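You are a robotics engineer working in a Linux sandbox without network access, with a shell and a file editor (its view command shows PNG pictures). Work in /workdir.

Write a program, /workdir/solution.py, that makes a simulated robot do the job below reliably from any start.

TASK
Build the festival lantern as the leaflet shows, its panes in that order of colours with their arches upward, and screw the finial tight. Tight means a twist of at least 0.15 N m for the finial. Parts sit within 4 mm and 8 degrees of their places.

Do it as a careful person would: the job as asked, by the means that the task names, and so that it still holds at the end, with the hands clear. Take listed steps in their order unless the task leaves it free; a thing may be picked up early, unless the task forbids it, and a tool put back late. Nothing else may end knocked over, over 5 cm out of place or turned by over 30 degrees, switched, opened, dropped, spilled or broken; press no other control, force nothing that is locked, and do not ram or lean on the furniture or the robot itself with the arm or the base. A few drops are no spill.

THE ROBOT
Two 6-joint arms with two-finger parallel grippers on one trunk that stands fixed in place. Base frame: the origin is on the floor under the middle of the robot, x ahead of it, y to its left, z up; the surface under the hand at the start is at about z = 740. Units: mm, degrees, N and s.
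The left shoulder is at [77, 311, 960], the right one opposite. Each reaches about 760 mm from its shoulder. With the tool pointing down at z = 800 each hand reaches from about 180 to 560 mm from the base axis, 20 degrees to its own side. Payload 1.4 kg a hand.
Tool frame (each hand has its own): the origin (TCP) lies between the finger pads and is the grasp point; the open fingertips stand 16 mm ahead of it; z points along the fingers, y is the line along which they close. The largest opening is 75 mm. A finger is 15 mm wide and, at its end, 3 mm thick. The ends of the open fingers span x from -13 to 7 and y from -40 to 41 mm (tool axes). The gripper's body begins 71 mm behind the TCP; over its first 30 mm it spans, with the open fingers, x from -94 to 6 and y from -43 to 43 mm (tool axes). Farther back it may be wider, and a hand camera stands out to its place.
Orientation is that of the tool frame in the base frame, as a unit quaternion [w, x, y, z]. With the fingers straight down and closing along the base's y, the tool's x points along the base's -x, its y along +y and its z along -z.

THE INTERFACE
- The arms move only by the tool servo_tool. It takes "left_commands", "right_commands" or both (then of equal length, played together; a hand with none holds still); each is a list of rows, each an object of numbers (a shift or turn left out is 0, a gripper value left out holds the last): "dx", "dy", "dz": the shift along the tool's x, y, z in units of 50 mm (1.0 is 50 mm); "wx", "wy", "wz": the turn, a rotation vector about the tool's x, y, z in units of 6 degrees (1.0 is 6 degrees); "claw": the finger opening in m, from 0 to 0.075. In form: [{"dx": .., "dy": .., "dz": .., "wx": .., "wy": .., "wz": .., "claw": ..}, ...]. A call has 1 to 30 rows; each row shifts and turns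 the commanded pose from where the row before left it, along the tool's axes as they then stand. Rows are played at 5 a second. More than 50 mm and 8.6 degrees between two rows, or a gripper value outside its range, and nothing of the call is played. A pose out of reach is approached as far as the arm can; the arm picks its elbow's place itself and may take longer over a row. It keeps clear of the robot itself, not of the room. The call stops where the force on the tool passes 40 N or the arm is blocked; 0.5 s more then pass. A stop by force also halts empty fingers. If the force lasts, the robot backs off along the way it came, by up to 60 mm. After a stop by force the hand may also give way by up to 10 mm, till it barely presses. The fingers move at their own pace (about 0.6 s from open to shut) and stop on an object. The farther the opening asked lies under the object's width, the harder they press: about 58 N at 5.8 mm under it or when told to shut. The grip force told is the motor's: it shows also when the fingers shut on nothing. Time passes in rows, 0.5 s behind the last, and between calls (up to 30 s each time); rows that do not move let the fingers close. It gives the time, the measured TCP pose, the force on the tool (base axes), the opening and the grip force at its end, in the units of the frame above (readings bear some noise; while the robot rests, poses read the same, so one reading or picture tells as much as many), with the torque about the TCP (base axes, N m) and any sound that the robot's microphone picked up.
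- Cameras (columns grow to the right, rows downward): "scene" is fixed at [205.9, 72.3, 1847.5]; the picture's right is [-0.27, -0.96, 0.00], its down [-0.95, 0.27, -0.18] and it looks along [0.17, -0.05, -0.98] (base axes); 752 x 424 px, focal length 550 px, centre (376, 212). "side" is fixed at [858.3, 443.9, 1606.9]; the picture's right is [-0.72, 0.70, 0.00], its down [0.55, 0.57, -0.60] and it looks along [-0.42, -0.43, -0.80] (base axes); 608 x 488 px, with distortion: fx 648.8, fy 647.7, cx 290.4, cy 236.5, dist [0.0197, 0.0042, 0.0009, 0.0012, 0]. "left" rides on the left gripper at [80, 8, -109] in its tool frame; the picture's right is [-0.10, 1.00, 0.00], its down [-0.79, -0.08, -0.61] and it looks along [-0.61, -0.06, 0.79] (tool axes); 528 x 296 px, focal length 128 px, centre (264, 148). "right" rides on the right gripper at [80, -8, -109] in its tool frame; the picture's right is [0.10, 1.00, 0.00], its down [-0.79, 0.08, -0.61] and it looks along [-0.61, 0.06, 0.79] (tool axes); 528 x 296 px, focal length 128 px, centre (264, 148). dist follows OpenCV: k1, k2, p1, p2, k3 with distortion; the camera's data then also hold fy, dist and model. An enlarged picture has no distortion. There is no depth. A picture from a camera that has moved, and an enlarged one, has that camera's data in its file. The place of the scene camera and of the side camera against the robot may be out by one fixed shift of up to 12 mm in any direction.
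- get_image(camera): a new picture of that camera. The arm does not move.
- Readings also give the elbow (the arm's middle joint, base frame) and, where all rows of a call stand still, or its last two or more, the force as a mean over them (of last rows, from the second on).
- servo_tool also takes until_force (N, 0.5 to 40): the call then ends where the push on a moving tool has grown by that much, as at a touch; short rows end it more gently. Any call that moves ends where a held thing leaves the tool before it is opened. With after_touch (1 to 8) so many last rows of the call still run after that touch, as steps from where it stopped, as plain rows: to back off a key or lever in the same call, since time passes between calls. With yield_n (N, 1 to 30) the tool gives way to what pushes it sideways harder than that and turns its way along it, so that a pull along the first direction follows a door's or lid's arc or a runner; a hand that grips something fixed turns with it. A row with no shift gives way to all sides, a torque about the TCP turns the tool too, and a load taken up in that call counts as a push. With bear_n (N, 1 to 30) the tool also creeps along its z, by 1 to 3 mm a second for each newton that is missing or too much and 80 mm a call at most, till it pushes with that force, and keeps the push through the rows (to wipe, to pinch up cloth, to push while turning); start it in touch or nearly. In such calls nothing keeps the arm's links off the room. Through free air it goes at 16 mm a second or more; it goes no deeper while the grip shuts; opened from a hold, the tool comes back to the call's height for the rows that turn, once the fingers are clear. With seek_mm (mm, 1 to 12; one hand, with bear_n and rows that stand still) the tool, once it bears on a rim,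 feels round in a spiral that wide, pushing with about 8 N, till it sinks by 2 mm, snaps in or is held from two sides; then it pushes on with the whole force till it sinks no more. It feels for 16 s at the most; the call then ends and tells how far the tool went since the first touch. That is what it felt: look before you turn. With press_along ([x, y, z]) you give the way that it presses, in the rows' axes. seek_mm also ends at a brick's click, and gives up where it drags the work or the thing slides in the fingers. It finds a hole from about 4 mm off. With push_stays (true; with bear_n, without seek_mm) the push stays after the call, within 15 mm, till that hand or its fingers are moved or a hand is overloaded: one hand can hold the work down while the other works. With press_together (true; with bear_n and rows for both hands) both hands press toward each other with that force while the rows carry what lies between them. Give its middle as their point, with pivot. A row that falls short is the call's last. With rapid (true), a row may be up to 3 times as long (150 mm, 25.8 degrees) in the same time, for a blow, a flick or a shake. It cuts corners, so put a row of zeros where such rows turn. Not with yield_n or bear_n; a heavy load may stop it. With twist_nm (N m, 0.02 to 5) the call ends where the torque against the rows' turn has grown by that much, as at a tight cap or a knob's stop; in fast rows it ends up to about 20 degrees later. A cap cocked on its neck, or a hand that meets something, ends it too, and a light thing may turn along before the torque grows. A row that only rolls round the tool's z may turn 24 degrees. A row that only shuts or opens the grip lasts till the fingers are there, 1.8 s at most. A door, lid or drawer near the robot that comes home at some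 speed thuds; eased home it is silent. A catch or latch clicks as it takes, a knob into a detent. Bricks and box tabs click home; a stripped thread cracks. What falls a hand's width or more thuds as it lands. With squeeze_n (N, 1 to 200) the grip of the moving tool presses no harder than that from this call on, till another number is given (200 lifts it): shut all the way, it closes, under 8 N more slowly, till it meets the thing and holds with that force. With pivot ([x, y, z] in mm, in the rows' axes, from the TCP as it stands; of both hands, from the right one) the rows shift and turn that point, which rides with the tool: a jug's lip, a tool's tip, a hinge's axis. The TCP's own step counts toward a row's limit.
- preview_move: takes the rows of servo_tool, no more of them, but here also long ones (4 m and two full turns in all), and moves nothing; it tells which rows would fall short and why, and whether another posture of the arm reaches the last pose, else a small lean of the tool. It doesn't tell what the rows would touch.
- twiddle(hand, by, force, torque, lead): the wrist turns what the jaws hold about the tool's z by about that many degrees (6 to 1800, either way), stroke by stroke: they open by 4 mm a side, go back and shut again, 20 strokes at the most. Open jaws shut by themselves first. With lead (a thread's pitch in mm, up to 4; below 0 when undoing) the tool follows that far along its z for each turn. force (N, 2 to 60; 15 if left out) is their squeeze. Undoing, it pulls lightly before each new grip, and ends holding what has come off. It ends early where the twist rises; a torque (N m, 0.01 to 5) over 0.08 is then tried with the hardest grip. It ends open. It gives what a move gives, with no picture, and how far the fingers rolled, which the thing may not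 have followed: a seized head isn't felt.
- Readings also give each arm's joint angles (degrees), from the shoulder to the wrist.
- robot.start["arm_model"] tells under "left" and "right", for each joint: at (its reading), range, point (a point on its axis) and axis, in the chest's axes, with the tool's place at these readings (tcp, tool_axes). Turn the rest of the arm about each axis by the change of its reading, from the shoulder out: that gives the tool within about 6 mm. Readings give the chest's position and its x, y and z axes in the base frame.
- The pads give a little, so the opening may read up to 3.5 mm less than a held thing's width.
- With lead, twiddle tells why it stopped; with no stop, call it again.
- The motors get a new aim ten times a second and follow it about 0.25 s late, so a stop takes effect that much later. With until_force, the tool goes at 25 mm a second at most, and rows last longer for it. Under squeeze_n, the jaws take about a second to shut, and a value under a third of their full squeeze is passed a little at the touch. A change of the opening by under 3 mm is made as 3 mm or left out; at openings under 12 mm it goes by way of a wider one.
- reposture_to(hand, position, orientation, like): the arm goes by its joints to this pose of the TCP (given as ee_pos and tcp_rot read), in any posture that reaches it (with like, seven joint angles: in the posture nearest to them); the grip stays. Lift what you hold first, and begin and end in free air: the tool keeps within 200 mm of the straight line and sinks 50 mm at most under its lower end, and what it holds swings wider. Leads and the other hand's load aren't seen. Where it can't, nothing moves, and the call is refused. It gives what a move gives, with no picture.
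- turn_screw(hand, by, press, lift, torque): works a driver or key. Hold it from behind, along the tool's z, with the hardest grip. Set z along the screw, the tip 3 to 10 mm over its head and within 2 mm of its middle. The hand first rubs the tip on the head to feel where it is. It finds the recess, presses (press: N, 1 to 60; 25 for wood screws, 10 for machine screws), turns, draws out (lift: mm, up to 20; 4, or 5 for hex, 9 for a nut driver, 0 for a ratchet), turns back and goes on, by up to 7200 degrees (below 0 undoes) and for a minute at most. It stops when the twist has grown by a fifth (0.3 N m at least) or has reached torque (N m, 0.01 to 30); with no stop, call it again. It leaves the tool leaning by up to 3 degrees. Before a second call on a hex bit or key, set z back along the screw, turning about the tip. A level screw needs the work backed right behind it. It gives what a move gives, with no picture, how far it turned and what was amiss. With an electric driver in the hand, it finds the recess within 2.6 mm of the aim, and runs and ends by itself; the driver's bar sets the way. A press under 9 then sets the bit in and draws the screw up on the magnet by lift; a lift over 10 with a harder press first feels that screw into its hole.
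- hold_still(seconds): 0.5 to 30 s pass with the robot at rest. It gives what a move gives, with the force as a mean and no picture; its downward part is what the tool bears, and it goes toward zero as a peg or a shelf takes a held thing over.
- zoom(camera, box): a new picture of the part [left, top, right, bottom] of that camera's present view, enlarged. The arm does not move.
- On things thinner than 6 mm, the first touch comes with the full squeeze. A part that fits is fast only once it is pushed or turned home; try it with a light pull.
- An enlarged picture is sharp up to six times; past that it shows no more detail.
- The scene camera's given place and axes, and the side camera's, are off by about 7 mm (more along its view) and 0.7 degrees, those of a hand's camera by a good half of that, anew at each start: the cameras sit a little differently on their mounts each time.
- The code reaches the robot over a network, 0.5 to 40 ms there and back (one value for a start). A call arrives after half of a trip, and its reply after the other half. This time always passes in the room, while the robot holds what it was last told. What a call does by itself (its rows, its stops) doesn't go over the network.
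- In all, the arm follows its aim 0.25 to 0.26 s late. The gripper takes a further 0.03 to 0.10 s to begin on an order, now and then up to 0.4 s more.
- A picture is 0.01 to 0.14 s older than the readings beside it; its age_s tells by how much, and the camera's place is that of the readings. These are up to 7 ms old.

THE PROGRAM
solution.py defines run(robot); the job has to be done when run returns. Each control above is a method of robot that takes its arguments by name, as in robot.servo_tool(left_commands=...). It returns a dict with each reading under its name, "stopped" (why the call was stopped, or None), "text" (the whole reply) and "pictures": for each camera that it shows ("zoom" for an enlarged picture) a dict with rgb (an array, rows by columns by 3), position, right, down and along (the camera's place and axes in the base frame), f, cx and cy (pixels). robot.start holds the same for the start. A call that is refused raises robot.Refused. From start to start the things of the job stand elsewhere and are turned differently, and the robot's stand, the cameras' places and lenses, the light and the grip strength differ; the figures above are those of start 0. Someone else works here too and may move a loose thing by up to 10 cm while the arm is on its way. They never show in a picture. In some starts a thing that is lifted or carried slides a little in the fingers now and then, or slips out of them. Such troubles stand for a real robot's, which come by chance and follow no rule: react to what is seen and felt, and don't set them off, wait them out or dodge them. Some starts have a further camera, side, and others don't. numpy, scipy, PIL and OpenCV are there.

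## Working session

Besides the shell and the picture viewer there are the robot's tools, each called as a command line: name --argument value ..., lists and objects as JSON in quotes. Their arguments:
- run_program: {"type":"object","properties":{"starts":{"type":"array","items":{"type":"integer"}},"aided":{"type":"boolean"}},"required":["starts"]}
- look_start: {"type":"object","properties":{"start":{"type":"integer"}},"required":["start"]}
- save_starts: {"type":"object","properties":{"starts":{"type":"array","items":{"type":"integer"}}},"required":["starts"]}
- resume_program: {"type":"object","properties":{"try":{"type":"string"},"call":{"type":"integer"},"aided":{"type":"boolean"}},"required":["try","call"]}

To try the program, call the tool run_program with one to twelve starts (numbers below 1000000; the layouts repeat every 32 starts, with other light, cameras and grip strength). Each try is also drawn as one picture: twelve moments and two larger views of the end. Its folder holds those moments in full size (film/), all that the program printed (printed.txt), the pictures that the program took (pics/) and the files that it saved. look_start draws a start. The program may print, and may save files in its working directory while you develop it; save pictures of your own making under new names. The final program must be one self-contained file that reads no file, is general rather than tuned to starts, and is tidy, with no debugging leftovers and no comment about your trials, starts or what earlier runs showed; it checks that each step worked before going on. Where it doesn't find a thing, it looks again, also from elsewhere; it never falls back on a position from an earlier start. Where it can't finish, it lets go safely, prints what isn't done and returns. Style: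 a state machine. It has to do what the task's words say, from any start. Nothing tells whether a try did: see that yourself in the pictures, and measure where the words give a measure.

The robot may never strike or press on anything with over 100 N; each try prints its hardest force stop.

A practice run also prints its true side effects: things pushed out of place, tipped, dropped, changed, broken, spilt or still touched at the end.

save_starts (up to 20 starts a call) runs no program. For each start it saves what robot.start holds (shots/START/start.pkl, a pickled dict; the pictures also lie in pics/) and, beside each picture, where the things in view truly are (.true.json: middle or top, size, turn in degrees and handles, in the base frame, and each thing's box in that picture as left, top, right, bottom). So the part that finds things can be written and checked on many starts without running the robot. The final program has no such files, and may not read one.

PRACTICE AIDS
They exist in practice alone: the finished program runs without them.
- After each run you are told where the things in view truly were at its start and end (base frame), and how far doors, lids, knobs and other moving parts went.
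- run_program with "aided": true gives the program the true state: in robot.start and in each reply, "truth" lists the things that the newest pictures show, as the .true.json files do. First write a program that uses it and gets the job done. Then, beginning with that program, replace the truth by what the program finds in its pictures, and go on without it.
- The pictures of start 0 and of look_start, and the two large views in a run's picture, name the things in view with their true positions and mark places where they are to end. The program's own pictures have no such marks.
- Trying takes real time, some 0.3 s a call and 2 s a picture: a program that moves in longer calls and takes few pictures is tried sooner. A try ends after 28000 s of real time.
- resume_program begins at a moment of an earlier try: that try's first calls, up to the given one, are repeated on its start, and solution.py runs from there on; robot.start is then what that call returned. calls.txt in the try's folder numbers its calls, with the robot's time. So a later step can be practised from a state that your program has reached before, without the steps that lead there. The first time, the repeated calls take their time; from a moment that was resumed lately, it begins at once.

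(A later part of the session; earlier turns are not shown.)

```bash
cd /workdir; cat src/e_kit.py src/f_linkage.py src/g_find.py
```

```text
# ---------------------------------------------------------------------------- the kit and the hands

TABLE_Z, TABLE_EDGE = -9.0, -230.0
MAT_LOW, MAT_HIGH = np.array([-200.0, -410.0]), np.array([120.0, 410.0])
FLOOR_Z, RIM_Z = 16.0, 28.0     # the top of the lantern's base, and of its sockets and rails
SOCKET_RADIUS = 66.0
SLOT_RADIUS = SOCKET_RADIUS * math.cos(math.pi / 6)
PILLAR_STANDS = [pose((x, y, 0)) for x in (-100, -25, 50) for y in (145, 200)]
PANE_STANDS = [pose((x, y, 0)) for x in (-100, -25, 50) for y in (272, 352)]
PANE_COLOURS = ('green', 'blue', 'pink')    # as on the leaflet: from the back round to the left, twice


def rail(T, profile, material, faces=()):
    """A bar along y beside a pane's foot, with this profile of (x, z)."""
    return Hull(carry(T, [(x, y, z) for x, z in profile for y in (-22.6, 22.6)]), material, faces)


def fixtures():
    """The table, the board, the lantern's base and the stands."""
    tops = [(UP, 'wood')] + [(polar(1, angle, 0.85), 'wood') for angle in range(0, 360, 60)]
    base = [Hull(hexagon(76.2, 0) + hexagon(76.2, 14.1) + hexagon(74.6, FLOOR_Z), 'wood side', tops),
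            Lathe([(26.4, FLOOR_Z, 'brass side'), (26.4, 20.4, 'brass'), (23.8, 20.4, 'brass side'), (23.8, FLOOR_Z, '')])]
    for angle in range(0, 360, 60):
        base.append(Lathe([(8.5, FLOOR_Z, 'brass side'), (8.5, RIM_Z, 'brass'), (5.8, RIM_Z, 'brass'),
                           (4.8, RIM_Z - 1, 'brass side'), (4.8, FLOOR_Z, '')], polar(SOCKET_RADIUS, angle + 30)))
        for side in (0, 180):
            T = spun(angle + side, polar(SLOT_RADIUS, angle))
            profile = [(2.25, FLOOR_Z), (5.65, FLOOR_Z), (5.65, RIM_Z), (3.65, RIM_Z), (2.25, RIM_Z - 1.4)]
            base.append(rail(T, profile, 'brass side', [(UP, 'brass'), (T[:3, :3] @ [-1, 0, 1], 'brass')]))
    stands = [Lathe([(9.45, 0, 'stand'), (9.45, 11.8, 'stand'), (5, 11.8, 'stand'), (5, 0, '')], T[:3, 3])
              for T in PILLAR_STANDS]
    stands += [rail(T @ spun(side), [(2.4, 0), (5.3, 0), (5.3, 11), (2.4, 11)], 'stand')
               for T in PANE_STANDS for side in (0, 180)]
    return [Body('table', [Hull(box((TABLE_EDGE, -750, -40), (600, 480, TABLE_Z)), 'table')]),
            Body('board', [Hull(box((*MAT_LOW, TABLE_Z), (*MAT_HIGH, 0)), 'board', [(UP, 'mat')])]),
            Body('base', base), Body('stands', stands)]


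def pane_solids(colour):
    arch = [(18, 15.5), (18, 60), (15, 69), (0, 79.5)]
    window = [(x, side * y, z) for x in (-2.05, 2.05) for side in (-1, 1) for y, z in arch]
    return [Hull(box((-2, -23.5, 0), (2, 23.5, 86)), colour, [((1, 0, 0), 'frame'), ((-1, 0, 0), 'frame')]),
            Hull(window, colour)]


SOLIDS = {
    'holder': [Lathe([(0, 0, 'gilt'), (23, 0, 'gilt'), (23, 16, 'brass'), (19.7, 16, 'gilt'), (19.7, 8, 'brass'),
                      (0, 8, '')])],
    'candle': [Lathe([(0, 0, 'wax'), (19, 0, 'wax'), (19, 29.8, 'wax'), (18.1, 30.7, 'wax'), (1.5, 30.7, 'flame'),
                      (4.5, 38.5, 'flame'), (3.6, 45, 'flame'), (0, 52, '')])],
    'pillar': [Lathe([(0, 0, 'gilt'), (3.4, 0, 'gilt'), (4.5, 2.5, 'gilt'), (4.5, 12, 'wood side'), (7.2, 12, 'wood side'),
                      (7.2, 14.5, 'frame'), (7.2, 19, 'wood side'), (7.2, 83, 'frame'), (7.2, 87.5, 'wood side'),
                      (7.2, 90, 'wood side'), (3.9, 90, 'gilt'), (3.9, 100, 'gilt'), (0.8, 106, 'gilt'), (0, 106, '')])],
    'ring': [Hull(hexagon(71, 0) + hexagon(71, 12), 'wood side', [(UP, 'wood'), (-UP, 'wood')],
                  [(0, 0, 45.8)] + [(*polar(SOCKET_RADIUS, 30 + 60 * k)[:2], 4.5) for k in range(6)])],
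    'dome': [Lathe([(0, 0, 'gilt'), (44, 0, 'gilt'), (44, 7.2, 'gilt'), (52, 7.2, 'gilt'), (52, 10, 'gilt'), (47.6, 10, 'red')]
                   + [(47.6 * math.cos(a), 16 + 36.8 * math.sin(a), 'red') for a in np.linspace(0.02, 1.25, 8)]
                   + [(11.2, 51.9, 'gilt'), (11.2, 54.6, 'gilt'), (8.8, 54.6, 'gilt'), (8.8, 68, 'gilt'),
                      (2.9, 68, 'gilt'), (2.9, 88, 'gilt'), (1.5, 90, 'gilt'), (0, 90, '')])],
    'bead': [Lathe([(3.5, 1.2, 'bead'), (4.8, 0, 'bead'), (9.1, 0, 'bead'), (12.6, 3, 'bead'), (12.6, 11.3, 'bead'),
                    (9.1, 14.3, 'bead'), (4.8, 14.3, 'bead'), (3.5, 13.1, 'finger'), (3.5, 1.2, '')])],
    'finial': [Lathe([(0, 12, 'bore'), (3.3, 12, 'bore'), (3.3, 0, 'gilt'), (12.75, 0, 'gilt'), (12.75, 13.2, 'gilt'),
                      (6, 18.9, 'gilt'), (0.9, 32.8, 'gilt'), (0, 32.8, '')])],
    **{colour: pane_solids(colour) for colour in PANE_COLOURS},
}

PADS = pose((0.8, 0, 12))   # where the fingers take things, in the tool's frame
FINGER = ((16, -5, 6.7, 2.7), (-11.8, -26.1, 7.4, 7.1), (-44.5, -62, 7, 21.2), (-60, -94, 7, 27))  # z, x, x, thickness


@functools.cache
def hand_solids(gap):
    """The fingers at this opening, the gripper's body and the wrist, in the tool's frame."""
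    solids = [Hull(box((-94, -45, -101), (7, 45, -60)), 'finger'), Hull(box((-80, -36, -200), (-10, 36, -101)), 'finger')]
    for side in (1, -1):
        rings = [[(x, side * (gap / 2 + y), z) for x in (low, high) for y in (0, thick)] for z, low, high, thick in FINGER]
        solids += [Hull(a + b, 'finger') for a, b in zip(rings, rings[1:])]
    return solids

# ---------------------------------------------------------------------------- an arm's joints

class Linkage:
    """The six moving joints of an arm, in the robot's base frame: turn, shoulder, elbow, and three at the wrist."""

    MOVING = [0, 1, 3, 4, 5, 6]

    def __init__(self, model, chest):
        self.rest = np.array(model['at'])[self.MOVING]
        self.limits = np.array(model['range'])[self.MOVING]
        self.points = carry(chest, np.array(model['point'])[self.MOVING])
        self.axes = unit(np.array(model['axis'])[self.MOVING] @ chest[:3, :3].T)
        self.tool = chest @ pose(model['tcp'], squared(np.array(model['tool_axes']).T))
        foot, shoulder, elbow, wrist, hinge, roll = self.points
        self.sense = np.sign(self.axes[0, 2])
        self.root = np.array([foot[0], foot[1], shoulder[2]])
        self.offset = norm(shoulder - self.root)
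        self.upper, self.fore = norm(elbow - shoulder), norm(wrist - elbow)
        self.kink = angle_between(wrist - elbow, UP) - self.rest[1] - self.rest[2]
        crossing = hinge + self.axes[4] * ((roll - hinge) @ self.axes[4])
        self.neck, self.crossing = norm(crossing - wrist), carry(inverse(self.tool), crossing)

    def chain(self, joints):
        """The tool's pose, and a point and the direction of each joint's axis."""
        T, points, axes = np.eye(4), [], []
        for point, axis, angle in zip(self.points, self.axes, joints - self.rest):
            points.append(carry(T, point))
            axes.append(T[:3, :3] @ axis)
            rotation = turn(axis * angle)
            T = T @ pose(point - rotation @ point, rotation)
        return T @ self.tool, np.array(points), np.array(axes)

    def solve(self, T, clip=False):
        """The joint angles for a tool pose, or for a stack of them; out of reach they are NaN, or clipped."""
        x, z = T[..., :3, 0], T[..., :3, 2]
        wrist = T[..., :3, 3] + T[..., :3, :3] @ self.crossing - self.root
        azimuth = np.arctan2(wrist[..., 1], wrist[..., 0])
        cosine, sine = np.cos(azimuth), np.sin(azimuth)
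        pitch = (np.arctan2(z[..., 0] * cosine + z[..., 1] * sine, z[..., 2]) + math.pi / 4) % (2 * math.pi) - math.pi / 4
        lean = np.arcsin(np.clip(z[..., 1] * cosine - z[..., 0] * sine, -1, 1))
        plain = np.stack([np.cos(pitch) * cosine, np.cos(pitch) * sine, -np.sin(pitch)], -1)
        roll = np.arctan2((x * np.cross(z, plain)).sum(-1), (x * plain).sum(-1))
        out = np.hypot(wrist[..., 0], wrist[..., 1]) - self.offset - self.neck * np.sin(pitch)
        up = wrist[..., 2] - self.neck * np.cos(pitch)
        stretch = (out ** 2 + up ** 2 - self.upper ** 2 - self.fore ** 2) / (2 * self.upper * self.fore)
        bend = np.where(clip | (np.abs(stretch) <= 1), np.arccos(np.clip(stretch, -1, 1)), np.nan)
        shoulder = np.arctan2(out, up) - np.arctan2(self.fore * np.sin(bend), self.upper + self.fore * np.cos(bend))
        elbow = bend - math.radians(self.kink)
        return np.degrees(np.stack([self.sense * azimuth, shoulder, elbow, pitch - shoulder - elbow,
                                    math.pi / 2 - self.sense * lean, self.sense * roll], -1))

    def margin(self, joints):
        """How far the joints are from their limits, and the elbow from straight."""
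        room = np.minimum(joints - self.limits[:, 0], self.limits[:, 1] - joints).min(-1)
        return np.nan_to_num(np.minimum(room, (joints[..., 2] + self.kink - 14) / 1.5), nan=-99)

# ---------------------------------------------------------------------------- finding things

UPRIGHT, UPSIDE_DOWN, LYING = np.eye(3), turn([180, 0, 0]), turn([0, 90, 0])
RESTS = {   # the ways each part can lie, with the headings that differ
    'holder': [(UPRIGHT, 1), (UPSIDE_DOWN, 1), (LYING, 12)], 'candle': [(UPRIGHT, 1), (LYING, 24)],
    'pillar': [(UPRIGHT, 1), (LYING, 48)], 'ring': [(UPRIGHT @ turn([0, 0, 10 * k]), 1) for k in range(6)],
    'dome': [(UPRIGHT, 1), (turn([0, 140, 0]), 24)], 'bead': [(UPRIGHT, 1), (LYING, 12)],
    'finial': [(UPRIGHT, 1), (LYING, 24)], **{colour: [(UPRIGHT, 24), (LYING, 36)] for colour in PANE_COLOURS},
}


class Part(Body):
    """A loose part. Its origin is in the middle of its underside."""

    def __init__(self, name, T=None, steady=False):
        super().__init__(name, SOLIDS[name], T)
        self.steady = steady    # in a stand or in the lantern, so that it can serve as a landmark
        self.perched = False    # caught on something over the ground
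        self.middle = self.solids[0].middle
        self.skin = np.concatenate([solid.skin(3.0) for solid in self.solids])
        self.radius = np.linalg.norm(self.skin - self.middle, axis=1).max()
        self.half_width = self.skin[:, 1].max()
        self.blur = 0.35 / self.half_width

    @property
    def centre(self):
        return carry(self.world, self.middle)

    def doubt(self, shift, tilt, spin=None, about=None):
        """A covariance of its pose, for shifts along the world's axes and turns about its middle or another point."""
        frame = pose(self.middle if about is None else about, self.world[:3, :3].T)
        return scatter(frame, np.r_[np.broadcast_to(shift, 3), tilt, tilt, tilt if spin is None else spin])

    def doubt_in_hand(self, slide):
        """A covariance of its pose between two finger pads, where it can slide up or down and pivot."""
        play = 0.2 * slide
        return self.doubt((0, 0, slide), 0) + scatter(inverse(self.T) @ PADS, [play, 0.2, play, 0.3, 1.6 * slide, 0.3])

    def height_over_ground(self, T):
        points = carry(T, self.skin)
        return float((points[:, 2] - ground(points)).min())

    def slide_from(self, T):
        """How far its ends lie from where they would at another pose."""
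        ends = [np.zeros(3), 2 * self.middle]
        return float(np.linalg.norm(carry(self.T, ends) - carry(T, ends), axis=1).max())

    def level(self):
        """Sets it exactly upright if it stands on even ground, and tells whether it does."""
        axis = self.T[:3, 2]
        even = abs(axis[2]) > 0.998 and np.ptp(ground(carry(self.T, self.skin[np.abs(self.skin[:, 2] - self.middle[2] * (1 - axis[2])) < 3]))) == 0
        if even:
            rotation = swing_onto(axis, np.sign(axis[2]) * UP) @ self.T[:3, :3]
            self.T = pose(self.centre - rotation @ self.middle, rotation)
        return even

    def land(self, eye):
        """Shifts it along the line of sight till it rests on the ground, for pictures tell little of distance."""
        sight = unit(self.centre - eye)
        self.T = shifted(self.T, sight * np.clip(self.height_over_ground(self.T) / max(-sight[2], 0.5), -8, 8))

    def resting(self, place, rotation):
        """Its pose on the ground with its middle over this place, leaning on the mat's edge where it would."""
        beyond = np.r_[MAT_LOW - place[:2], place[:2] - MAT_HIGH]
        axis = [(0, -1, 0), (1, 0, 0), (0, 1, 0), (-1, 0, 0)][beyond.argmax()]
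        poses = []
        for lean in (0, 5, 9, 14, 19, 25) if -3 < beyond.max() < self.radius else (0,):
            leaning = turn(np.multiply(axis, lean)) @ rotation
            T = pose(np.r_[place[:2], 0] - leaning @ self.middle, leaning)
            poses.append(shifted(T, -self.height_over_ground(T) * UP))
        return min(poses, key=lambda T: carry(T, self.middle)[2])


def ground(points):
    """The height of the table, the mat or the lantern's base under each point."""
    flat = np.asarray(points)[..., :2]
    on_base = (np.abs(flat @ np.array([polar(1, angle)[:2] for angle in (0, 60, 120)]).T) < 76).all(-1)
    return np.where(on_base, FLOOR_Z, np.where(((flat > MAT_LOW) & (flat < MAT_HIGH)).all(-1), 0.0, TABLE_Z))


def find_board(view, height):
    """The board's pose in the frame of the view's camera, from the outline of its blue mat at about this height."""
    cell = 6.0
    x, y = np.mgrid[0:1000:cell, -900:900:cell]
    pixels = view.project(np.stack([x, y, np.full_like(x, height)], -1))
    blue = np.tanh(likelihood(view.colour(pixels), MATERIAL['mat']) - 1.0) * view.inside(pixels)
    best = (-np.inf, None)
    for yaw in range(-30, 31, 2):
        around = np.mgrid[-50:51, -90:91].transpose(1, 2, 0) * cell @ turn([0, 0, yaw])[:2, :2]
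        beyond = np.maximum(MAT_LOW - around, around - MAT_HIGH).max(-1)
        shape = np.where(beyond < 0, 1.0, -1.0) * (np.abs(beyond) < 40)
        score = cv2.filter2D(blue.astype(np.float32), -1, shape.astype(np.float32), borderType=cv2.BORDER_CONSTANT)
        i = np.unravel_index(score.argmax(), score.shape)
        best = max(best, (score[i], spun(yaw, (x[i], y[i], height))), key=lambda pair: pair[0])
    return best[1]


def window(view, part, wider, cells):
    """A square grid of pixels round a part, and the size in mm of one of its cells at the part's distance."""
    far = max(carry(inverse(view.camera.world), part.centre)[2], 1.1 * part.radius)
    middle = view.project(part.centre)
    half = wider * part.radius * view.f / far * math.hypot(1, norm(middle - view.centre) / view.f)
    steps = np.linspace(-half, half, cells)
    return middle + np.stack(np.meshgrid(steps, steps), -1), 2 * half / (cells - 1) * far / view.f


def evidence(view, part, others):
    """How much of a part's area in a view (in mm²) looks like it rather than like what lies behind; and that area."""
    pixels, cell = window(view, part, 1.15, 64)
    pixels = pixels[view.inside(pixels)]
    depth, material, _ = view.cast([part], pixels)
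    pixels, material, depth = (each[np.isfinite(depth)] for each in (pixels, material, depth))
    behind_depth, behind, _ = view.cast(others, pixels)
    shows = (depth < behind_depth) & (material != behind)
    if not shows.any():
        return 0.0, 0.0
    votes = vote(view.colour(pixels[shows][None])[0], material[shows], behind[shows])
    return float(votes.sum()) * cell ** 2, int(shows.sum()) * cell ** 2


def likely_places(view, part, others, low, high, count):
    """Places between two corners where a view has the part's colours and the other models do not explain them."""
    cell = 3.0
    x, y = np.mgrid[low[0]:high[0]:cell, low[1]:high[1]:cell]
    points = np.stack([x, y, ground(np.stack([x, y], -1)) + 8.0], -1)
    pixels = view.project(points)
    shows = view.inside(pixels)
    if not shows.any():
        return []
    behind, colour = view.cast(others, pixels[shows])[1], view.colour(pixels)[shows]
    materials = {int(material) for solid in part.solids for material in solid.material} - {MATERIAL['finger'], MATERIAL['bore']}
    gain = np.zeros(x.shape, np.float32)
    gain[shows] = np.max([vote(colour, material, behind) for material in materials], 0) * (behind != MATERIAL['other'])
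    spot, around = (cv2.GaussianBlur(np.maximum(gain, 0), (0, 0), size * part.radius / cell) for size in (0.45, 1.3))
    gain = spot - around
    places = []
    while len(places) < count and gain.max() > 0.03:
        i = np.unravel_index(gain.argmax(), gain.shape)
        places.append((float(gain[i]), view, points[i]))
        gain[np.hypot(x - x[i], y - y[i]) < 1.3 * part.radius] = 0
    return places


def likely_poses(view, part, others, place):
    """For each way that a part can lie, the pose near a place that suits a view best; for two headings if they differ."""
    part.T = part.resting(place, UPRIGHT)
    part.T = shifted(part.T, view.on_level(view.project(place), part.centre[2]) - part.centre)
    place = part.centre
    pixels, _ = window(view, part, 2.0, 72)
    colour, (behind_depth, behind, _) = view.colour(pixels), view.cast(others, pixels.reshape(-1, 2))
    shows = view.inside(pixels) & (behind_depth.reshape(72, 72) > norm(place - view.camera.world[:3, 3]) - 2 * part.radius)
    votes = {int(material): (vote(colour, material, behind.reshape(72, 72)) * shows).astype(np.float32)
             for solid in part.solids for material in solid.material}
    found = []
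    for rest, headings in RESTS[part.name]:
        tried = []
        for k in range(headings):
            rotation = turn([0, 0, 360 * k / headings]) @ rest
            part.T = part.resting(place, rotation)
            depth, material, _ = view.cast([part], pixels[14:-14, 14:-14].reshape(-1, 2))
            material = np.where(np.isfinite(depth), material, -1).reshape(44, 44)
            score = sum(cv2.matchTemplate(votes[m], (material == m).astype(np.float32), cv2.TM_CCORR) for m in votes)
            row, column = np.unravel_index(score.argmax(), score.shape)
            moved = view.on_level(view.project(part.centre) + pixels[row, column] - pixels[14, 14], part.centre[2])
            tried.append((float(score.max()), part.resting(moved, rotation)))
        best = max(range(headings), key=lambda k: tried[k][0])
        found += [(tried[k][0], view, tried[k][1]) for k in {best, (best + headings // 2) % headings}]
    return found


def settle(views, part, others, coarse):
    """Matches a resting part to the views. Gives how well they bear it out, as an area and as two shares."""
    for searches, shift, tilt in (([14, 9, 6], (6, 6, 2), 8), ([6, 4], (3, 3, 1.5), 8))[not coarse:]:
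        match = Match(views, others + [part], {part: part.doubt(shift, tilt, 12)}, searches, [part], 3.0)
        part.land(views[0].camera.world[:3, 3])
    good, area = np.sum([evidence(view, part, others) for view in views], 0)
    return good, good / max(area, 1.0), match.support(within=2.0)[1]


def find_part(views, part, others, low, high):
    """Searches the views for a part that rests between two corners. Sets its pose and tells whether it was found."""
    before = part.T
    places = [place for view in views for place in likely_places(view, part, others, low, high, 4)]
    poses = [each for _, view, place in sorted(places, key=lambda each: -each[0])[:7]
             for each in likely_poses(view, part, others, place)]
    best = (0.0, None)
    for _, view, T in sorted(poses, key=lambda each: -each[0])[:10]:
        part.T = T
        good, share, edges = settle([view], part, others, True)
        if share > 0.35 and edges > 0.4 and good > 0.25 * part.radius ** 2:
            usual = 0.7 if part.name == 'holder' and part.T[2, 2] < 0.8 else 1.0
            best = max(best, (good * edges * usual, part.T), key=lambda pair: pair[0])
    part.T = before if best[1] is None else best[1]
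    return best[1] is not None


def find_among(views, part, others, poses, doubt):
    """Matches a part to the views from each of some poses, and keeps the best. Tells whether that one is borne out."""
    best = (0.0, poses[0])
    for T in poses:
        part.T = T
        match = Match(views, others + [part], {part: doubt()}, [18, 11, 7, 4], [part])
        good, area = np.sum([evidence(view, part, others) for view in views], 0)
        count, edges = match.support(within=2.0)
        if good > 0.35 * area and edges > 0.45 and count > 10:
            best = max(best, (good / area * edges * (1.15 if T is poses[0] else 1), part.T), key=lambda pair: pair[0])
    part.T = best[1]
    return best[0] > 0
```

```bash
cd /workdir; cat src/h_arm.py src/i_room.py src/j_plan.py
```

```text
# ---------------------------------------------------------------------------- cameras and arms

class Setback(Exception):
    """A step has not worked out."""


class Eye:
    """One of the robot's cameras."""

    def __init__(self, robot, name):
        picture = robot.start['pictures'][name]
        axes = squared(np.c_[picture['right'], picture['down'], picture['along']])
        self.robot, self.name, self.body = robot, name, Body(name, T=pose(picture['position'], axes))
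        self.balances = []
        self.wide = self.view(picture)

    def view(self, picture, wide=True):
        balance = mat_colour(picture['rgb']) if wide else None
        if balance is not None:
            self.balances.append(balance)
        return View(picture, self.body, np.median(self.balances, 0) if self.balances else USUAL_MAT)

    def look(self):
        self.wide = self.view(self.robot.get_image(camera=self.name)['pictures'][self.name])
        return self.wide

    def zoom(self, point, radius):
        """An enlarged view of what lies within a radius of a point."""
        size = self.wide.size
        far = max(carry(inverse(self.body.world), point)[2], 30.0)
        half = size * np.clip(radius * self.wide.f / far / size[1], 1 / 12, 0.49)
        middle = np.clip(self.wide.project(point) + 0.5, half, size - half)
        reply = self.robot.zoom(camera=self.name, box=[float(each) for each in np.r_[middle - half, middle + half]])
        return self.view(reply['pictures']['zoom'], wide=False)


class Arm:
    """An arm: where its hand truly is, and how to send it somewhere.

    The readings miss some faults: offsets of the joints, their sag under weight, play in the wrist, and the
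    true places of the arm's foot and of its fingers. Each look through the hand's camera tells more about them.
    """

    FAULTS = np.r_[0.4, 0.45, 0.1, 2.2, 1.5, 1.6, 0.05, 0.05, 0.35, 0.9, 0.35, 0.05,
                   16, 12, 16, 0.4, 1.0, 0.7, 0.5, 0.5, 0.5, 0.2, 0.2, 0.2]
    DRIFT = np.r_[0.05, 0.03, 0.03, 0.08, 0.08, 0.08, np.zeros(6), 0.25, 0.25, 0.25, np.zeros(9)]
    PLAY = 11   # the fault that is the first joint's play
    FRICTION = np.r_[0.03, 0.12, 0.06, 0.10, 0.10, 0.10]     # how far each motor trails its aim
    ROW = ('dx', 'dy', 'dz', 'wx', 'wy', 'wz')

    def __init__(self, robot, side):
        start = robot.start
        self.robot, self.side, self.outward = robot, side, 1 if side == 'left' else -1
        chest = pose(start['chest position'], squared(np.transpose(start['chest axes'])))
        self.linkage = Linkage(start['arm_model'][side], chest)
        self.tool, self.load, self.ready = Body('hand', T=self.reading_in(start)), None, False
        self.eye = Eye(robot, side)
        self.eye.body.attach(self.tool)
        self.board, self.faults, self.spread = np.eye(4), np.zeros(len(self.FAULTS)), np.diag(self.FAULTS ** 2)
        self.faults[self.PLAY] = 0.12
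        self.sense, self.sag = np.zeros(6), np.zeros(6)     # which way each joint last went; how far it rests off its aim
        self.note(start)
        self.aim = self.read

    # where the hand is

    def reading_in(self, reply):
        return pose(reply[self.side + '_ee_pos'], Rotation.from_quat(np.roll(reply[self.side + '_tcp_rot'], -1)).as_matrix())

    def note(self, reply):
        self.read, self.stopped = self.reading_in(reply), reply.get('stopped')
        if f'{self.side} hand out of reach' in reply.get('text', ''):
            self.stopped = self.stopped or 'out of reach'
        self.gap = reply[self.side + '_finger_gap']
        self.force, self.torque = np.array(reply[self.side + '_ft_force']), np.array(reply[self.side + '_torque'])
        self.tool.solids = hand_solids(round(self.gap))
        self.locate()

    def locate(self):
        root = pose(self.linkage.root)
        self.foot = inverse(self.board) @ root @ from_step(self.faults[12:18]) @ inverse(root)
        self.fingers = from_step(self.faults[18:])
        self.joints = self.linkage.solve(self.read, clip=True)
        self.joints = self.joints + self.give(self.joints) @ self.faults[:12]
        self.tool.T = self.pose_at(self.joints)

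    def give(self, joints):
        """How far the joints stand from their readings for one unit of each of their faults."""
        T, points, axes = self.linkage.chain(joints)
        middles = np.r_[(points[1:3] + points[2:4]) / 2, points[4:5], carry(T, [[-44, 0, -100]])]
        borne = np.array([1.0, 1.0, 0.6, 0.9]) * (np.arange(6)[:, None] <= [1, 2, 3, 5])
        load = (np.cross(UP, borne @ middles - borne.sum(1)[:, None] * points) * axes).sum(1) / 100
        return np.c_[np.eye(6), np.diag(load)[:, 1:5], np.diag(np.tanh(10 * load))[:, 3], -np.diag(self.sense)[:, 0]]

    def pose_at(self, joints):
        return self.foot @ self.linkage.chain(joints)[0] @ self.fingers

    def joints_for(self, T):
        return self.linkage.solve(inverse(self.foot) @ T @ inverse(self.fingers))

    def margin(self, joints):
        return self.linkage.margin(joints - self.faults[:6])

    def reading_for(self, joints):
        """What the joints read when they stand at these angles."""
        nearly = joints - self.give(joints) @ self.faults[:12]
        return joints - self.give(nearly) @ self.faults[:12]

    def effects(self):
        """How the hand's pose, in its own frame, depends on the faults."""
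        T, points, axes = self.linkage.chain(self.joints)
        points, axes = np.r_[points, [self.linkage.root] * 3], np.r_[axes, np.eye(3)]
        turns = np.c_[np.radians(np.cross(axes, T[:3, 3] - points)) @ T[:3, :3], axes @ T[:3, :3]].T
        return np.c_[turns[:, :6] @ self.give(self.joints), np.r_[T[:3, :3].T, np.zeros((3, 3))], turns[:, 6:], np.eye(6)]

    def doubt(self, wobble=1.0):
        """The covariance of the hand's pose before a look."""
        self.spread = self.spread + np.diag((wobble * self.DRIFT) ** 2)
        return self.effects() @ self.spread @ self.effects().T

    def forget(self):
        self.spread = np.diag(self.FAULTS ** 2)

    def learn(self, seen, doubt):
        """Takes in the pose of the hand that a look has shown, and its covariance."""
        effects = self.effects()
        before = effects @ self.spread @ effects.T
        gain = self.spread @ effects.T @ np.linalg.inv(before)
        for _ in range(2):
            self.locate()
            self.faults = self.faults + gain @ to_step(inverse(self.tool.T) @ seen)
        self.spread = self.spread - gain @ (before - doubt) @ gain.T
        self.locate()

    # moving it

    def play(self, readings, claw=None, **options):
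        """Aims the tool at one pose after another, a row each. Tells whether all rows were played."""
        steps = [to_step(inverse(a) @ b) / [50, 50, 50, 6, 6, 6] for a, b in zip([self.aim] + readings, readings)]
        rows = [dict(zip(self.ROW, map(float, step))) for step in steps]
        if claw is not None:
            rows[0]['claw'] = float(np.clip(claw, 0, 75)) / 1000
        for first in range(0, len(rows), 30):
            self.note(self.robot.servo_tool(**{self.side + '_commands': rows[first:first + 30]}, **options))
            self.aim = self.read if self.stopped else readings[min(first + 30, len(rows)) - 1]
            if self.stopped:
                return False
        return True

    def aims_for(self, way):
        """The aims that take the joints along a way, with a lead for their friction and play."""
        aims = []
        for before, joints in zip([self.joints] + way, way):
            self.sense = np.clip(self.sense + (joints - before) / 0.08, -1, 1)
            aims.append(self.linkage.chain(self.reading_for(joints) + self.sense * self.FRICTION + self.sag)[0])
        return aims

    def follow(self, way, claw=None, free=True):
        """Moves by these joint angles; free tells that nothing is touched on the way."""
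        aims = self.aims_for(way)
        if not self.play(aims + aims[-1:], claw):
            raise Setback(f'the {self.side} arm was stopped: {self.stopped}')
        if free:
            trail = self.linkage.solve(self.aim, True) - self.linkage.solve(self.read, True)
            self.sag = np.clip(0.4 * self.sag + 0.6 * (trail - self.sense * self.FRICTION), -1, 1)

    def line(self, start, end, pace):
        """Joint angles along the straight line between two poses."""
        far, angle = apart(start, end)
        count = math.ceil(max(far, 4.5 * angle, 0.01) / pace)
        way = self.joints_for(np.array([between(start, end, (k + 1) / count) for k in range(count)]))
        if self.margin(way).min() < 0:
            raise Setback(f'the {self.side} arm cannot reach there')
        return list(way)

    def glide(self, T, pace=8.0, free=True):
        self.follow(self.line(self.tool.T, T, pace), free=free)

    def grips(self, width):
        return max(0.8, width - 4.5) < self.gap < width + 2.5

    def open(self, gap):
        self.play([self.aim] * 3, gap)

    def shut(self, squeeze):
        self.play([self.aim] * 6, 0, squeeze_n=squeeze)


# ---------------------------------------------------------------------------- what is in the way

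class Bulk:
    """The room that a hand takes up at one opening, with what it holds, in the tool's frame."""

    def __init__(self, hulls):
        self.skin = np.concatenate([hull.skin(7.0) for hull in hulls])
        self.low, self.high = self.skin.min(0), self.skin.max(0)
        self.hulls = hulls

    @staticmethod
    @functools.cache
    def of_hand(gap):
        camera = box((70, -25, -140), (108, 25, -102))
        stalk = Hull(np.r_[camera, box((-20, -20, -150), (-10, 20, -105))], 'finger')
        return Bulk(hand_solids(gap) + [stalk])

    @staticmethod
    def of_load(part):
        low, high = part.skin.min(0), part.skin.max(0)
        if part.name in PANE_COLOURS:
            corners = box(low, high)
        else:
            corners = [polar(1.035 * high[1], angle, z) for angle in range(0, 360, 30) for z in (low[2], high[2])]
        return Bulk([Hull(carry(part.T, corners), 'other')])

    def distance(self, points, limit):
        points = points[((points > self.low - limit) & (points < self.high + limit)).all(1)]
        return min([limit] + [distance_to(hull, points) for hull in self.hulls])


def distance_to(hull, points):
    return (hull.planes[:, :3] @ points.T + hull.planes[:, 3:]).max(0).min(initial=np.inf)


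class Room:
    """The things round the robot, as far as they are known."""

    FAR = 25.0

    def __init__(self, board):
        self.fixtures, self.parts = fixtures(), []
        _, mat, self.base, stands = self.fixtures
        self.fittings, self.stands = (np.concatenate([solid.skin(3.0) for solid in solids])
                                      for solids in (self.base.solids[1:], stands.solids))
        table = box((-400, -1000, -60), (600, 1000, TABLE_Z))
        leaflet = [(x + 0.35 * z, y, z) for x in (160, 400) for y in (-300, 330) for z in (TABLE_Z, 330)]
        chest = carry(inverse(board), box((-100, -450, 600), (163, 450, 853)))
        self.floors = [Hull(table, 'table'), mat.solids[0]]
        shoulders = [carry(inverse(board), [polar(67, angle, z) + [60, y, 0] for angle in range(0, 360, 30) for z in (600, 1000)])
                     for y in (-300, 300)]
        self.walls = [Hull(corners, 'other') for corners in [leaflet, chest] + shoulders]

    def scene(self, *without):
        return self.fixtures + [part for part in self.parts if part not in without]

    def obstacles(self, *without):
        parts = [part for part in self.parts if part not in without and (part.parent is None or part.rides_on(self.base))]
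        return np.concatenate([self.stands, carry(self.base.T, self.fittings)] + [carry(part.world, part.skin) for part in parts])

    def clearance(self, arm, joints, bulks, obstacles):
        """How far a hand, its load and its wrist are from the ground, and from all other things."""
        T, points, _ = arm.linkage.chain(joints)
        T = arm.foot @ T @ arm.fingers
        elbow, wrist, hinge = carry(arm.foot, points[2:5])
        crossing = carry(T, arm.linkage.crossing)
        links = np.r_[np.linspace(elbow, wrist, 8)[3:], np.linspace(wrist, crossing, 3)[1:],
                      np.linspace(crossing, crossing + 75 * unit(hinge - crossing), 3)[1:]]
        skin = carry(T, np.concatenate([bulk.skin for bulk in bulks]))
        obstacles = obstacles[np.abs(obstacles - T[:3, 3]).max(1) < 330]
        local = carry(inverse(T), obstacles)
        high = obstacles[obstacles[:, 2] > links[:, 2].min() - 70][::3]
        around = [bulk.distance(local, self.FAR) for bulk in bulks]
        around += [min(distance_to(wall, skin) - 4, distance_to(wall, links) - 42) for wall in self.walls]
        around.append(np.linalg.norm(high[:, None] - links, axis=2).min(initial=np.inf) - 42)
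        below = [distance_to(floor, skin) for floor in self.floors]
        below.append(distance_to(self.base.solids[0], carry(inverse(self.base.T), skin)))
        return min(self.FAR, *below), min(around)


# ---------------------------------------------------------------------------- planning

DOWN = np.diag([-1.0, 1.0, -1.0])   # fingers down, the camera toward the robot


@dataclasses.dataclass(frozen=True, eq=False)
class Grip:
    """A way to hold a part."""
    T: np.ndarray           # the tool's pose in the part's frame
    width: float
    cost: float
    squeeze: float = 30.0
    spare: float = 16.0     # how much wider than the part the fingers open to take it
    short: float = 0.0      # how far above its seat a pane has to be let go, for the pillars are in the way


def pinch(point, tilt, pad, spin=0):
    """The tool's pose that puts a place (x, z) of the pads on a point. A positive tilt lowers the camera's side."""
    rotation = turn([0, 0, spin]) @ DOWN @ turn([0, -tilt, 0])
    return pose(point - rotation @ [pad[0], 0, pad[1]], rotation)


@functools.cache
def grips_for(name):
    def fan(height, reach, width, tilts=range(-80, 81, 10), out=0.0, spin=0, cost=0.0, **more):
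        return [Grip(pinch((out, 0, height), tilt, (0.8, reach), spin), width, cost + (tilt / 45) ** 2, **more)
                for tilt in tilts]

    if name in PANE_COLOURS:
        edges = [Grip(pinch((0, 0, 86 - EDGE_HOLD), tilt, (5.7 if tilt > 0 else -4.0, 16)), 47, 12 + abs(tilt) / 45,
                      squeeze=15.0, spare=12.0, short=EDGE_HOLD + 5.5) for tilt in (-45, -35, 25, 35, 45, 55)]
        return (fan(78, 12, 4, range(-45, 46, 5), spin=90, spare=14.0) + edges
                + fan(60, 15, 47, cost=15.0, squeeze=20.0, spare=12.0))
    return {
        'holder': fan(11, 12, 46, spare=18.0),
        'candle': fan(22, 10, 38, spare=18.0),
        'pillar': fan(74, 6, 14.4) + fan(60, 13.5, 14.4, cost=3.0),
        'ring': [grip for spin in (90, 270) for grip in fan(7.5, 13.5, 25.2, range(-45, 46, 5), 58.4, spin, squeeze=45.0)],
        'dome': fan(63, 12, 17.6, range(-60, 61, 5), squeeze=45.0),
        'bead': fan(8.5, 12.5, 25.2, range(-80, 81, 5)),
        'finial': fan(8, 12.5, 25.5, range(-80, 81, 5), squeeze=40.0),
    }[name]


EDGE_HOLD = 4.5     # how much of a pane's side edges the fingertips take


@functools.cache
def likenesses(name):
    """The turns about its own axis that leave a part looking the same."""
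    return np.array([spun(angle) for angle in range(0, 360, 180 if name in PANE_COLOURS else 60 if name == 'ring' else 10)])


class Spot(Body):
    """Where a part rests or is to rest.

    mouth is how far it goes into what takes it, and play how far it can lie off the middle there.
    Each way lists shifts by which it can come and go.
    """

    def __init__(self, T, mouth=0.0, play=0.3, parent=None, ways=None):
        super().__init__('spot', (), T, parent)
        self.mouth, self.play, self.slot = mouth, play, ways is not None
        self.ways = ways or [[(mouth + 3) * UP, (mouth + 20) * UP]]


@dataclasses.dataclass(frozen=True, eq=False)
class Stance:
    """How a hand holds a part at a spot."""
    arm: Arm
    grip: Grip
    spot: Spot
    likeness: np.ndarray    # how the part is turned on the spot
    way: list               # the shifts by which it comes and goes
    back: np.ndarray        # the shift by which the open hand comes and goes
    cost: float

    @property
    def seat(self):
        return self.spot.world @ self.likeness

    @property
    def tool(self):
        return self.seat @ self.grip.T

    @property
    def short(self):
        return self.grip.short * self.spot.slot

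    @property
    def opening(self):
        """How wide the fingers open there."""
        return min(75.0, self.grip.width + (EASE if self.short else self.grip.spare))


class Planner:
    """Finds hands, grips and stances for one part, among the other things as they stand."""

    LEAST_MARGIN = 3.0

    def __init__(self, room, arms, part):
        self.room, self.arms, self.part = room, arms, part
        self.obstacles = room.obstacles(part)

    def reachable(self, arm, grip, spot):
        """The stances that the joints allow, with the cost of their postures; the cheapest first."""
        turns = likenesses(self.part.name)
        tools = spot.world @ turns @ grip.T
        tools[:, 2, 3] += grip.short * spot.slot
        tips = tools[:, None, :3, 3] + HAND_CORNERS @ tools[:, :3, :3].swapaxes(1, 2)
        above = (tips[..., 2] - ground(tips)).min(1) > 0.3
        turns, tools = turns[above], tools[above]
        if not len(turns):
            return []
        backs = 32 * unit(UP - tools[:, :3, 2])
        found = []
        for way in spot.ways:
            poses = np.repeat(tools[None], len(way) + 2, 0)
            poses[1, :, :3, 3] += backs
            poses[2:, :, :3, 3] += np.array(way)[:, None] - grip.short * spot.slot * UP
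            joints = arm.joints_for(poses)
            margin = arm.margin(joints).min(0)
            cost = 30 / np.maximum(margin, 1) + ((joints[0, :, 4] - 90) / 45) ** 2 + (joints[0, :, 5] / 90) ** 2
            found += [(Stance(arm, grip, spot, turns[i], way, backs[i], cost[i]), joints[:, i])
                      for i in np.flatnonzero(margin > self.LEAST_MARGIN)]
        return sorted(found, key=lambda each: each[0].cost)

    def crowding(self, stance, joints):
        """The cost of how near to other things a stance brings the hand."""
        grip = stance.grip
        wide = round(stance.opening)
        bulks = [Bulk.of_hand(wide)] * 2 + [Bulk.of_hand(round(grip.width))] * (len(joints) - 2)
        least = Room.FAR
        for posture, bulk in zip(joints, bulks):
            below, around = self.room.clearance(stance.arm, posture, [bulk], self.obstacles)
            least = min(least, around)
            if below < 0.3 or least < 0.5:
                return np.inf
        return 30 / (least + 3) - 30 / (Room.FAR + 3)

    def stance(self, arm, grip, spot, limit=np.inf):
        """The cheapest stance of a hand with a grip at a spot; None if there is none under the limit."""
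        best = None
        for stance, joints in self.reachable(arm, grip, spot)[:14]:
            if stance.cost >= limit:
                break
            cost = stance.cost + self.crowding(stance, joints)
            if cost < limit:
                best, limit = dataclasses.replace(stance, cost=cost), cost
        return best

    def holds(self, spot):
        """The best stance at a spot for each hand and grip that has one."""
        stances = [self.stance(arm, grip, spot) for arm in self.arms for grip in grips_for(self.part.name)]
        return sorted(filter(None, stances), key=lambda stance: stance.cost + stance.grip.cost)

    def link(self, holds, spot, limit=np.inf):
        """The cheapest way to have the part at a spot in one of these holds, as (cost, hold, stance at the spot)."""
        best = (limit, None, None)
        for hold in holds:
            cost = hold.cost + hold.grip.cost
            other = self.stance(hold.arm, hold.grip, spot, best[0] - cost)
            if other:
                best = (cost + other.cost, hold, other)
        return best

    def rests(self):
        """Free spots where the part can be set down, the handiest first."""
        part, spots = self.part, []
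        stands = PILLAR_STANDS if part.name == 'pillar' else PANE_STANDS if part.name in PANE_COLOURS else []
        others = [other for other in self.room.parts if other is not part]
        spots += [Spot(T, 12) for T in stands if all(norm(other.world[:3, 3] - T[:3, 3]) > 30 for other in others)]
        places = np.mgrid[-165:90:35, -370:380:37].reshape(2, -1).T
        free = np.linalg.norm(places[:, None] - self.obstacles[::5, :2], axis=2).min(1) - part.radius
        handy = np.abs(places[:, 1]) / 6 + np.abs(carry(self.arms[0].board, np.c_[places, 0 * free])[:, 0] - 390)
        chosen = []
        for i in np.argsort(handy - 2 * np.minimum(free, 70)):
            inside = (places[i] - part.radius > MAT_LOW).all() and (places[i] + part.radius < MAT_HIGH).all()
            if inside and free[i] > 22 and len(chosen) < 6 and all(norm(places[i] - other) > 60 for other in chosen):
                chosen.append(places[i])
        rotations = [] if stands else [UPRIGHT]
        if part.world[2, 2] < 0.5 and part.name not in ('ring', 'dome'):
            rotations += [turn([0, 0, angle]) @ LYING for angle in range(0, 360, 30)]
        return spots + [Spot(part.resting(place, rotation)) for place in chosen for rotation in rotations]

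    def transfer(self, takes, goal, direct=True):
        """The next move that brings the part to its goal, at once or by way of a rest: (cost, take, put)."""
        best = self.link(takes, goal) if direct else (np.inf, None, None)
        source = self.part.world
        puts = self.holds(goal) if takes and best[0] > DETOUR else []
        for rest in self.rests() if puts else []:
            if apart(rest.T, source)[0] > 25 or angle_between(rest.T[:3, 2], source[:3, 2]) > 15:
                cost, take, put = self.link(takes, rest, best[0] - DETOUR)
                if take:
                    more, onward, _ = self.link(puts, rest, best[0] - DETOUR / 2 - cost)
                    if onward:
                        best = (cost + more + DETOUR / 2, take, put)
        return best


DETOUR = 24.0       # from this cost on, a rest on the way is considered
EASE = 5.0          # how much the fingers open to let go in a narrow place
HAND_CORNERS = np.array([(x, y, z) for x, z in ((6.7, 16), (-5, 16), (-94, -60), (108, -102), (108, -140)) for y in (-4, 4)])


def raised(arm, joints, height):
    """The joint angles that put the hand so much higher, leaning outward no more than its reach asks; or None."""
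    T = shifted(arm.pose_at(joints), height * UP)
    axis = unit(np.cross(T[:3, 3] - carry(arm.foot, arm.linkage.root), UP))
    options = arm.joints_for(np.array([pose(T[:3, 3], turn(axis * lean) @ T[:3, :3]) for lean in range(0, 70, 2)]))
    enough = np.flatnonzero(arm.margin(options) >= min(5.0, arm.margin(joints)))
    return options[enough[0]] if len(enough) else None


def divided(arm, a, b, pace):
    """Joint angles from a to b, so close that the hand moves no more than pace from one to the next."""
    poses = [arm.pose_at(joints) for joints in np.linspace(a, b, 7)]
    fastest = max(max(far, 4.2 * angle) for far, angle in map(apart, poses, poses[1:]))
    return list(np.linspace(a, b, math.ceil(6 * fastest / pace + 1e-6) + 1)[1:])


def route(room, arm, goal, gap):
    """A free way for an arm to these joint angles: up, across and down, as a list of joint angles for each row."""
    bulks = [Bulk.of_hand(round(gap))] + ([Bulk.of_load(arm.load)] if arm.load else [])
    obstacles = room.obstacles()

    def clearance(joints):
        return min(room.clearance(arm, joints, bulks, obstacles))

    def ladder(foot):
        rungs = [(foot, clearance(foot))]
        for height in range(20, 260, 20):
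            rung = raised(arm, foot, height)
            if rung is None or np.abs(rung - rungs[-1][0]).max() > 30 or clearance(rung) < min(rungs[0][1] - 1.5, 1.0):
                break
            rungs.append((rung, clearance(rung)))
        return rungs

    up, down = ladder(arm.joints), ladder(goal)
    for need in (15, 8, 3):
        for i, j in sorted(itertools.product(range(len(up)), range(len(down))), key=sum):
            if min(up[i][1], down[j][1]) < need:
                continue
            across = divided(arm, up[i][0], down[j][0], 10.0)
            if all(clearance(across[k]) >= need for k in np.argsort(np.arange(len(across)) * 0.618 % 1)):
                legs = [(a[0], b[0], min(a[1], b[1])) for rungs in (up[:i + 1], down[j::-1]) for a, b in zip(rungs, rungs[1:])]
                way = [divided(arm, a, b, np.clip(1.5 * room_left, 7, 22)) for a, b, room_left in legs]
                way.insert(i, [up[i][0]] + divided(arm, up[i][0], down[j][0], 1.5 * need + 5) + [down[j][0]])
                return sum(way, [])
    raise Setback(f'no free way for the {arm.side} arm')
```

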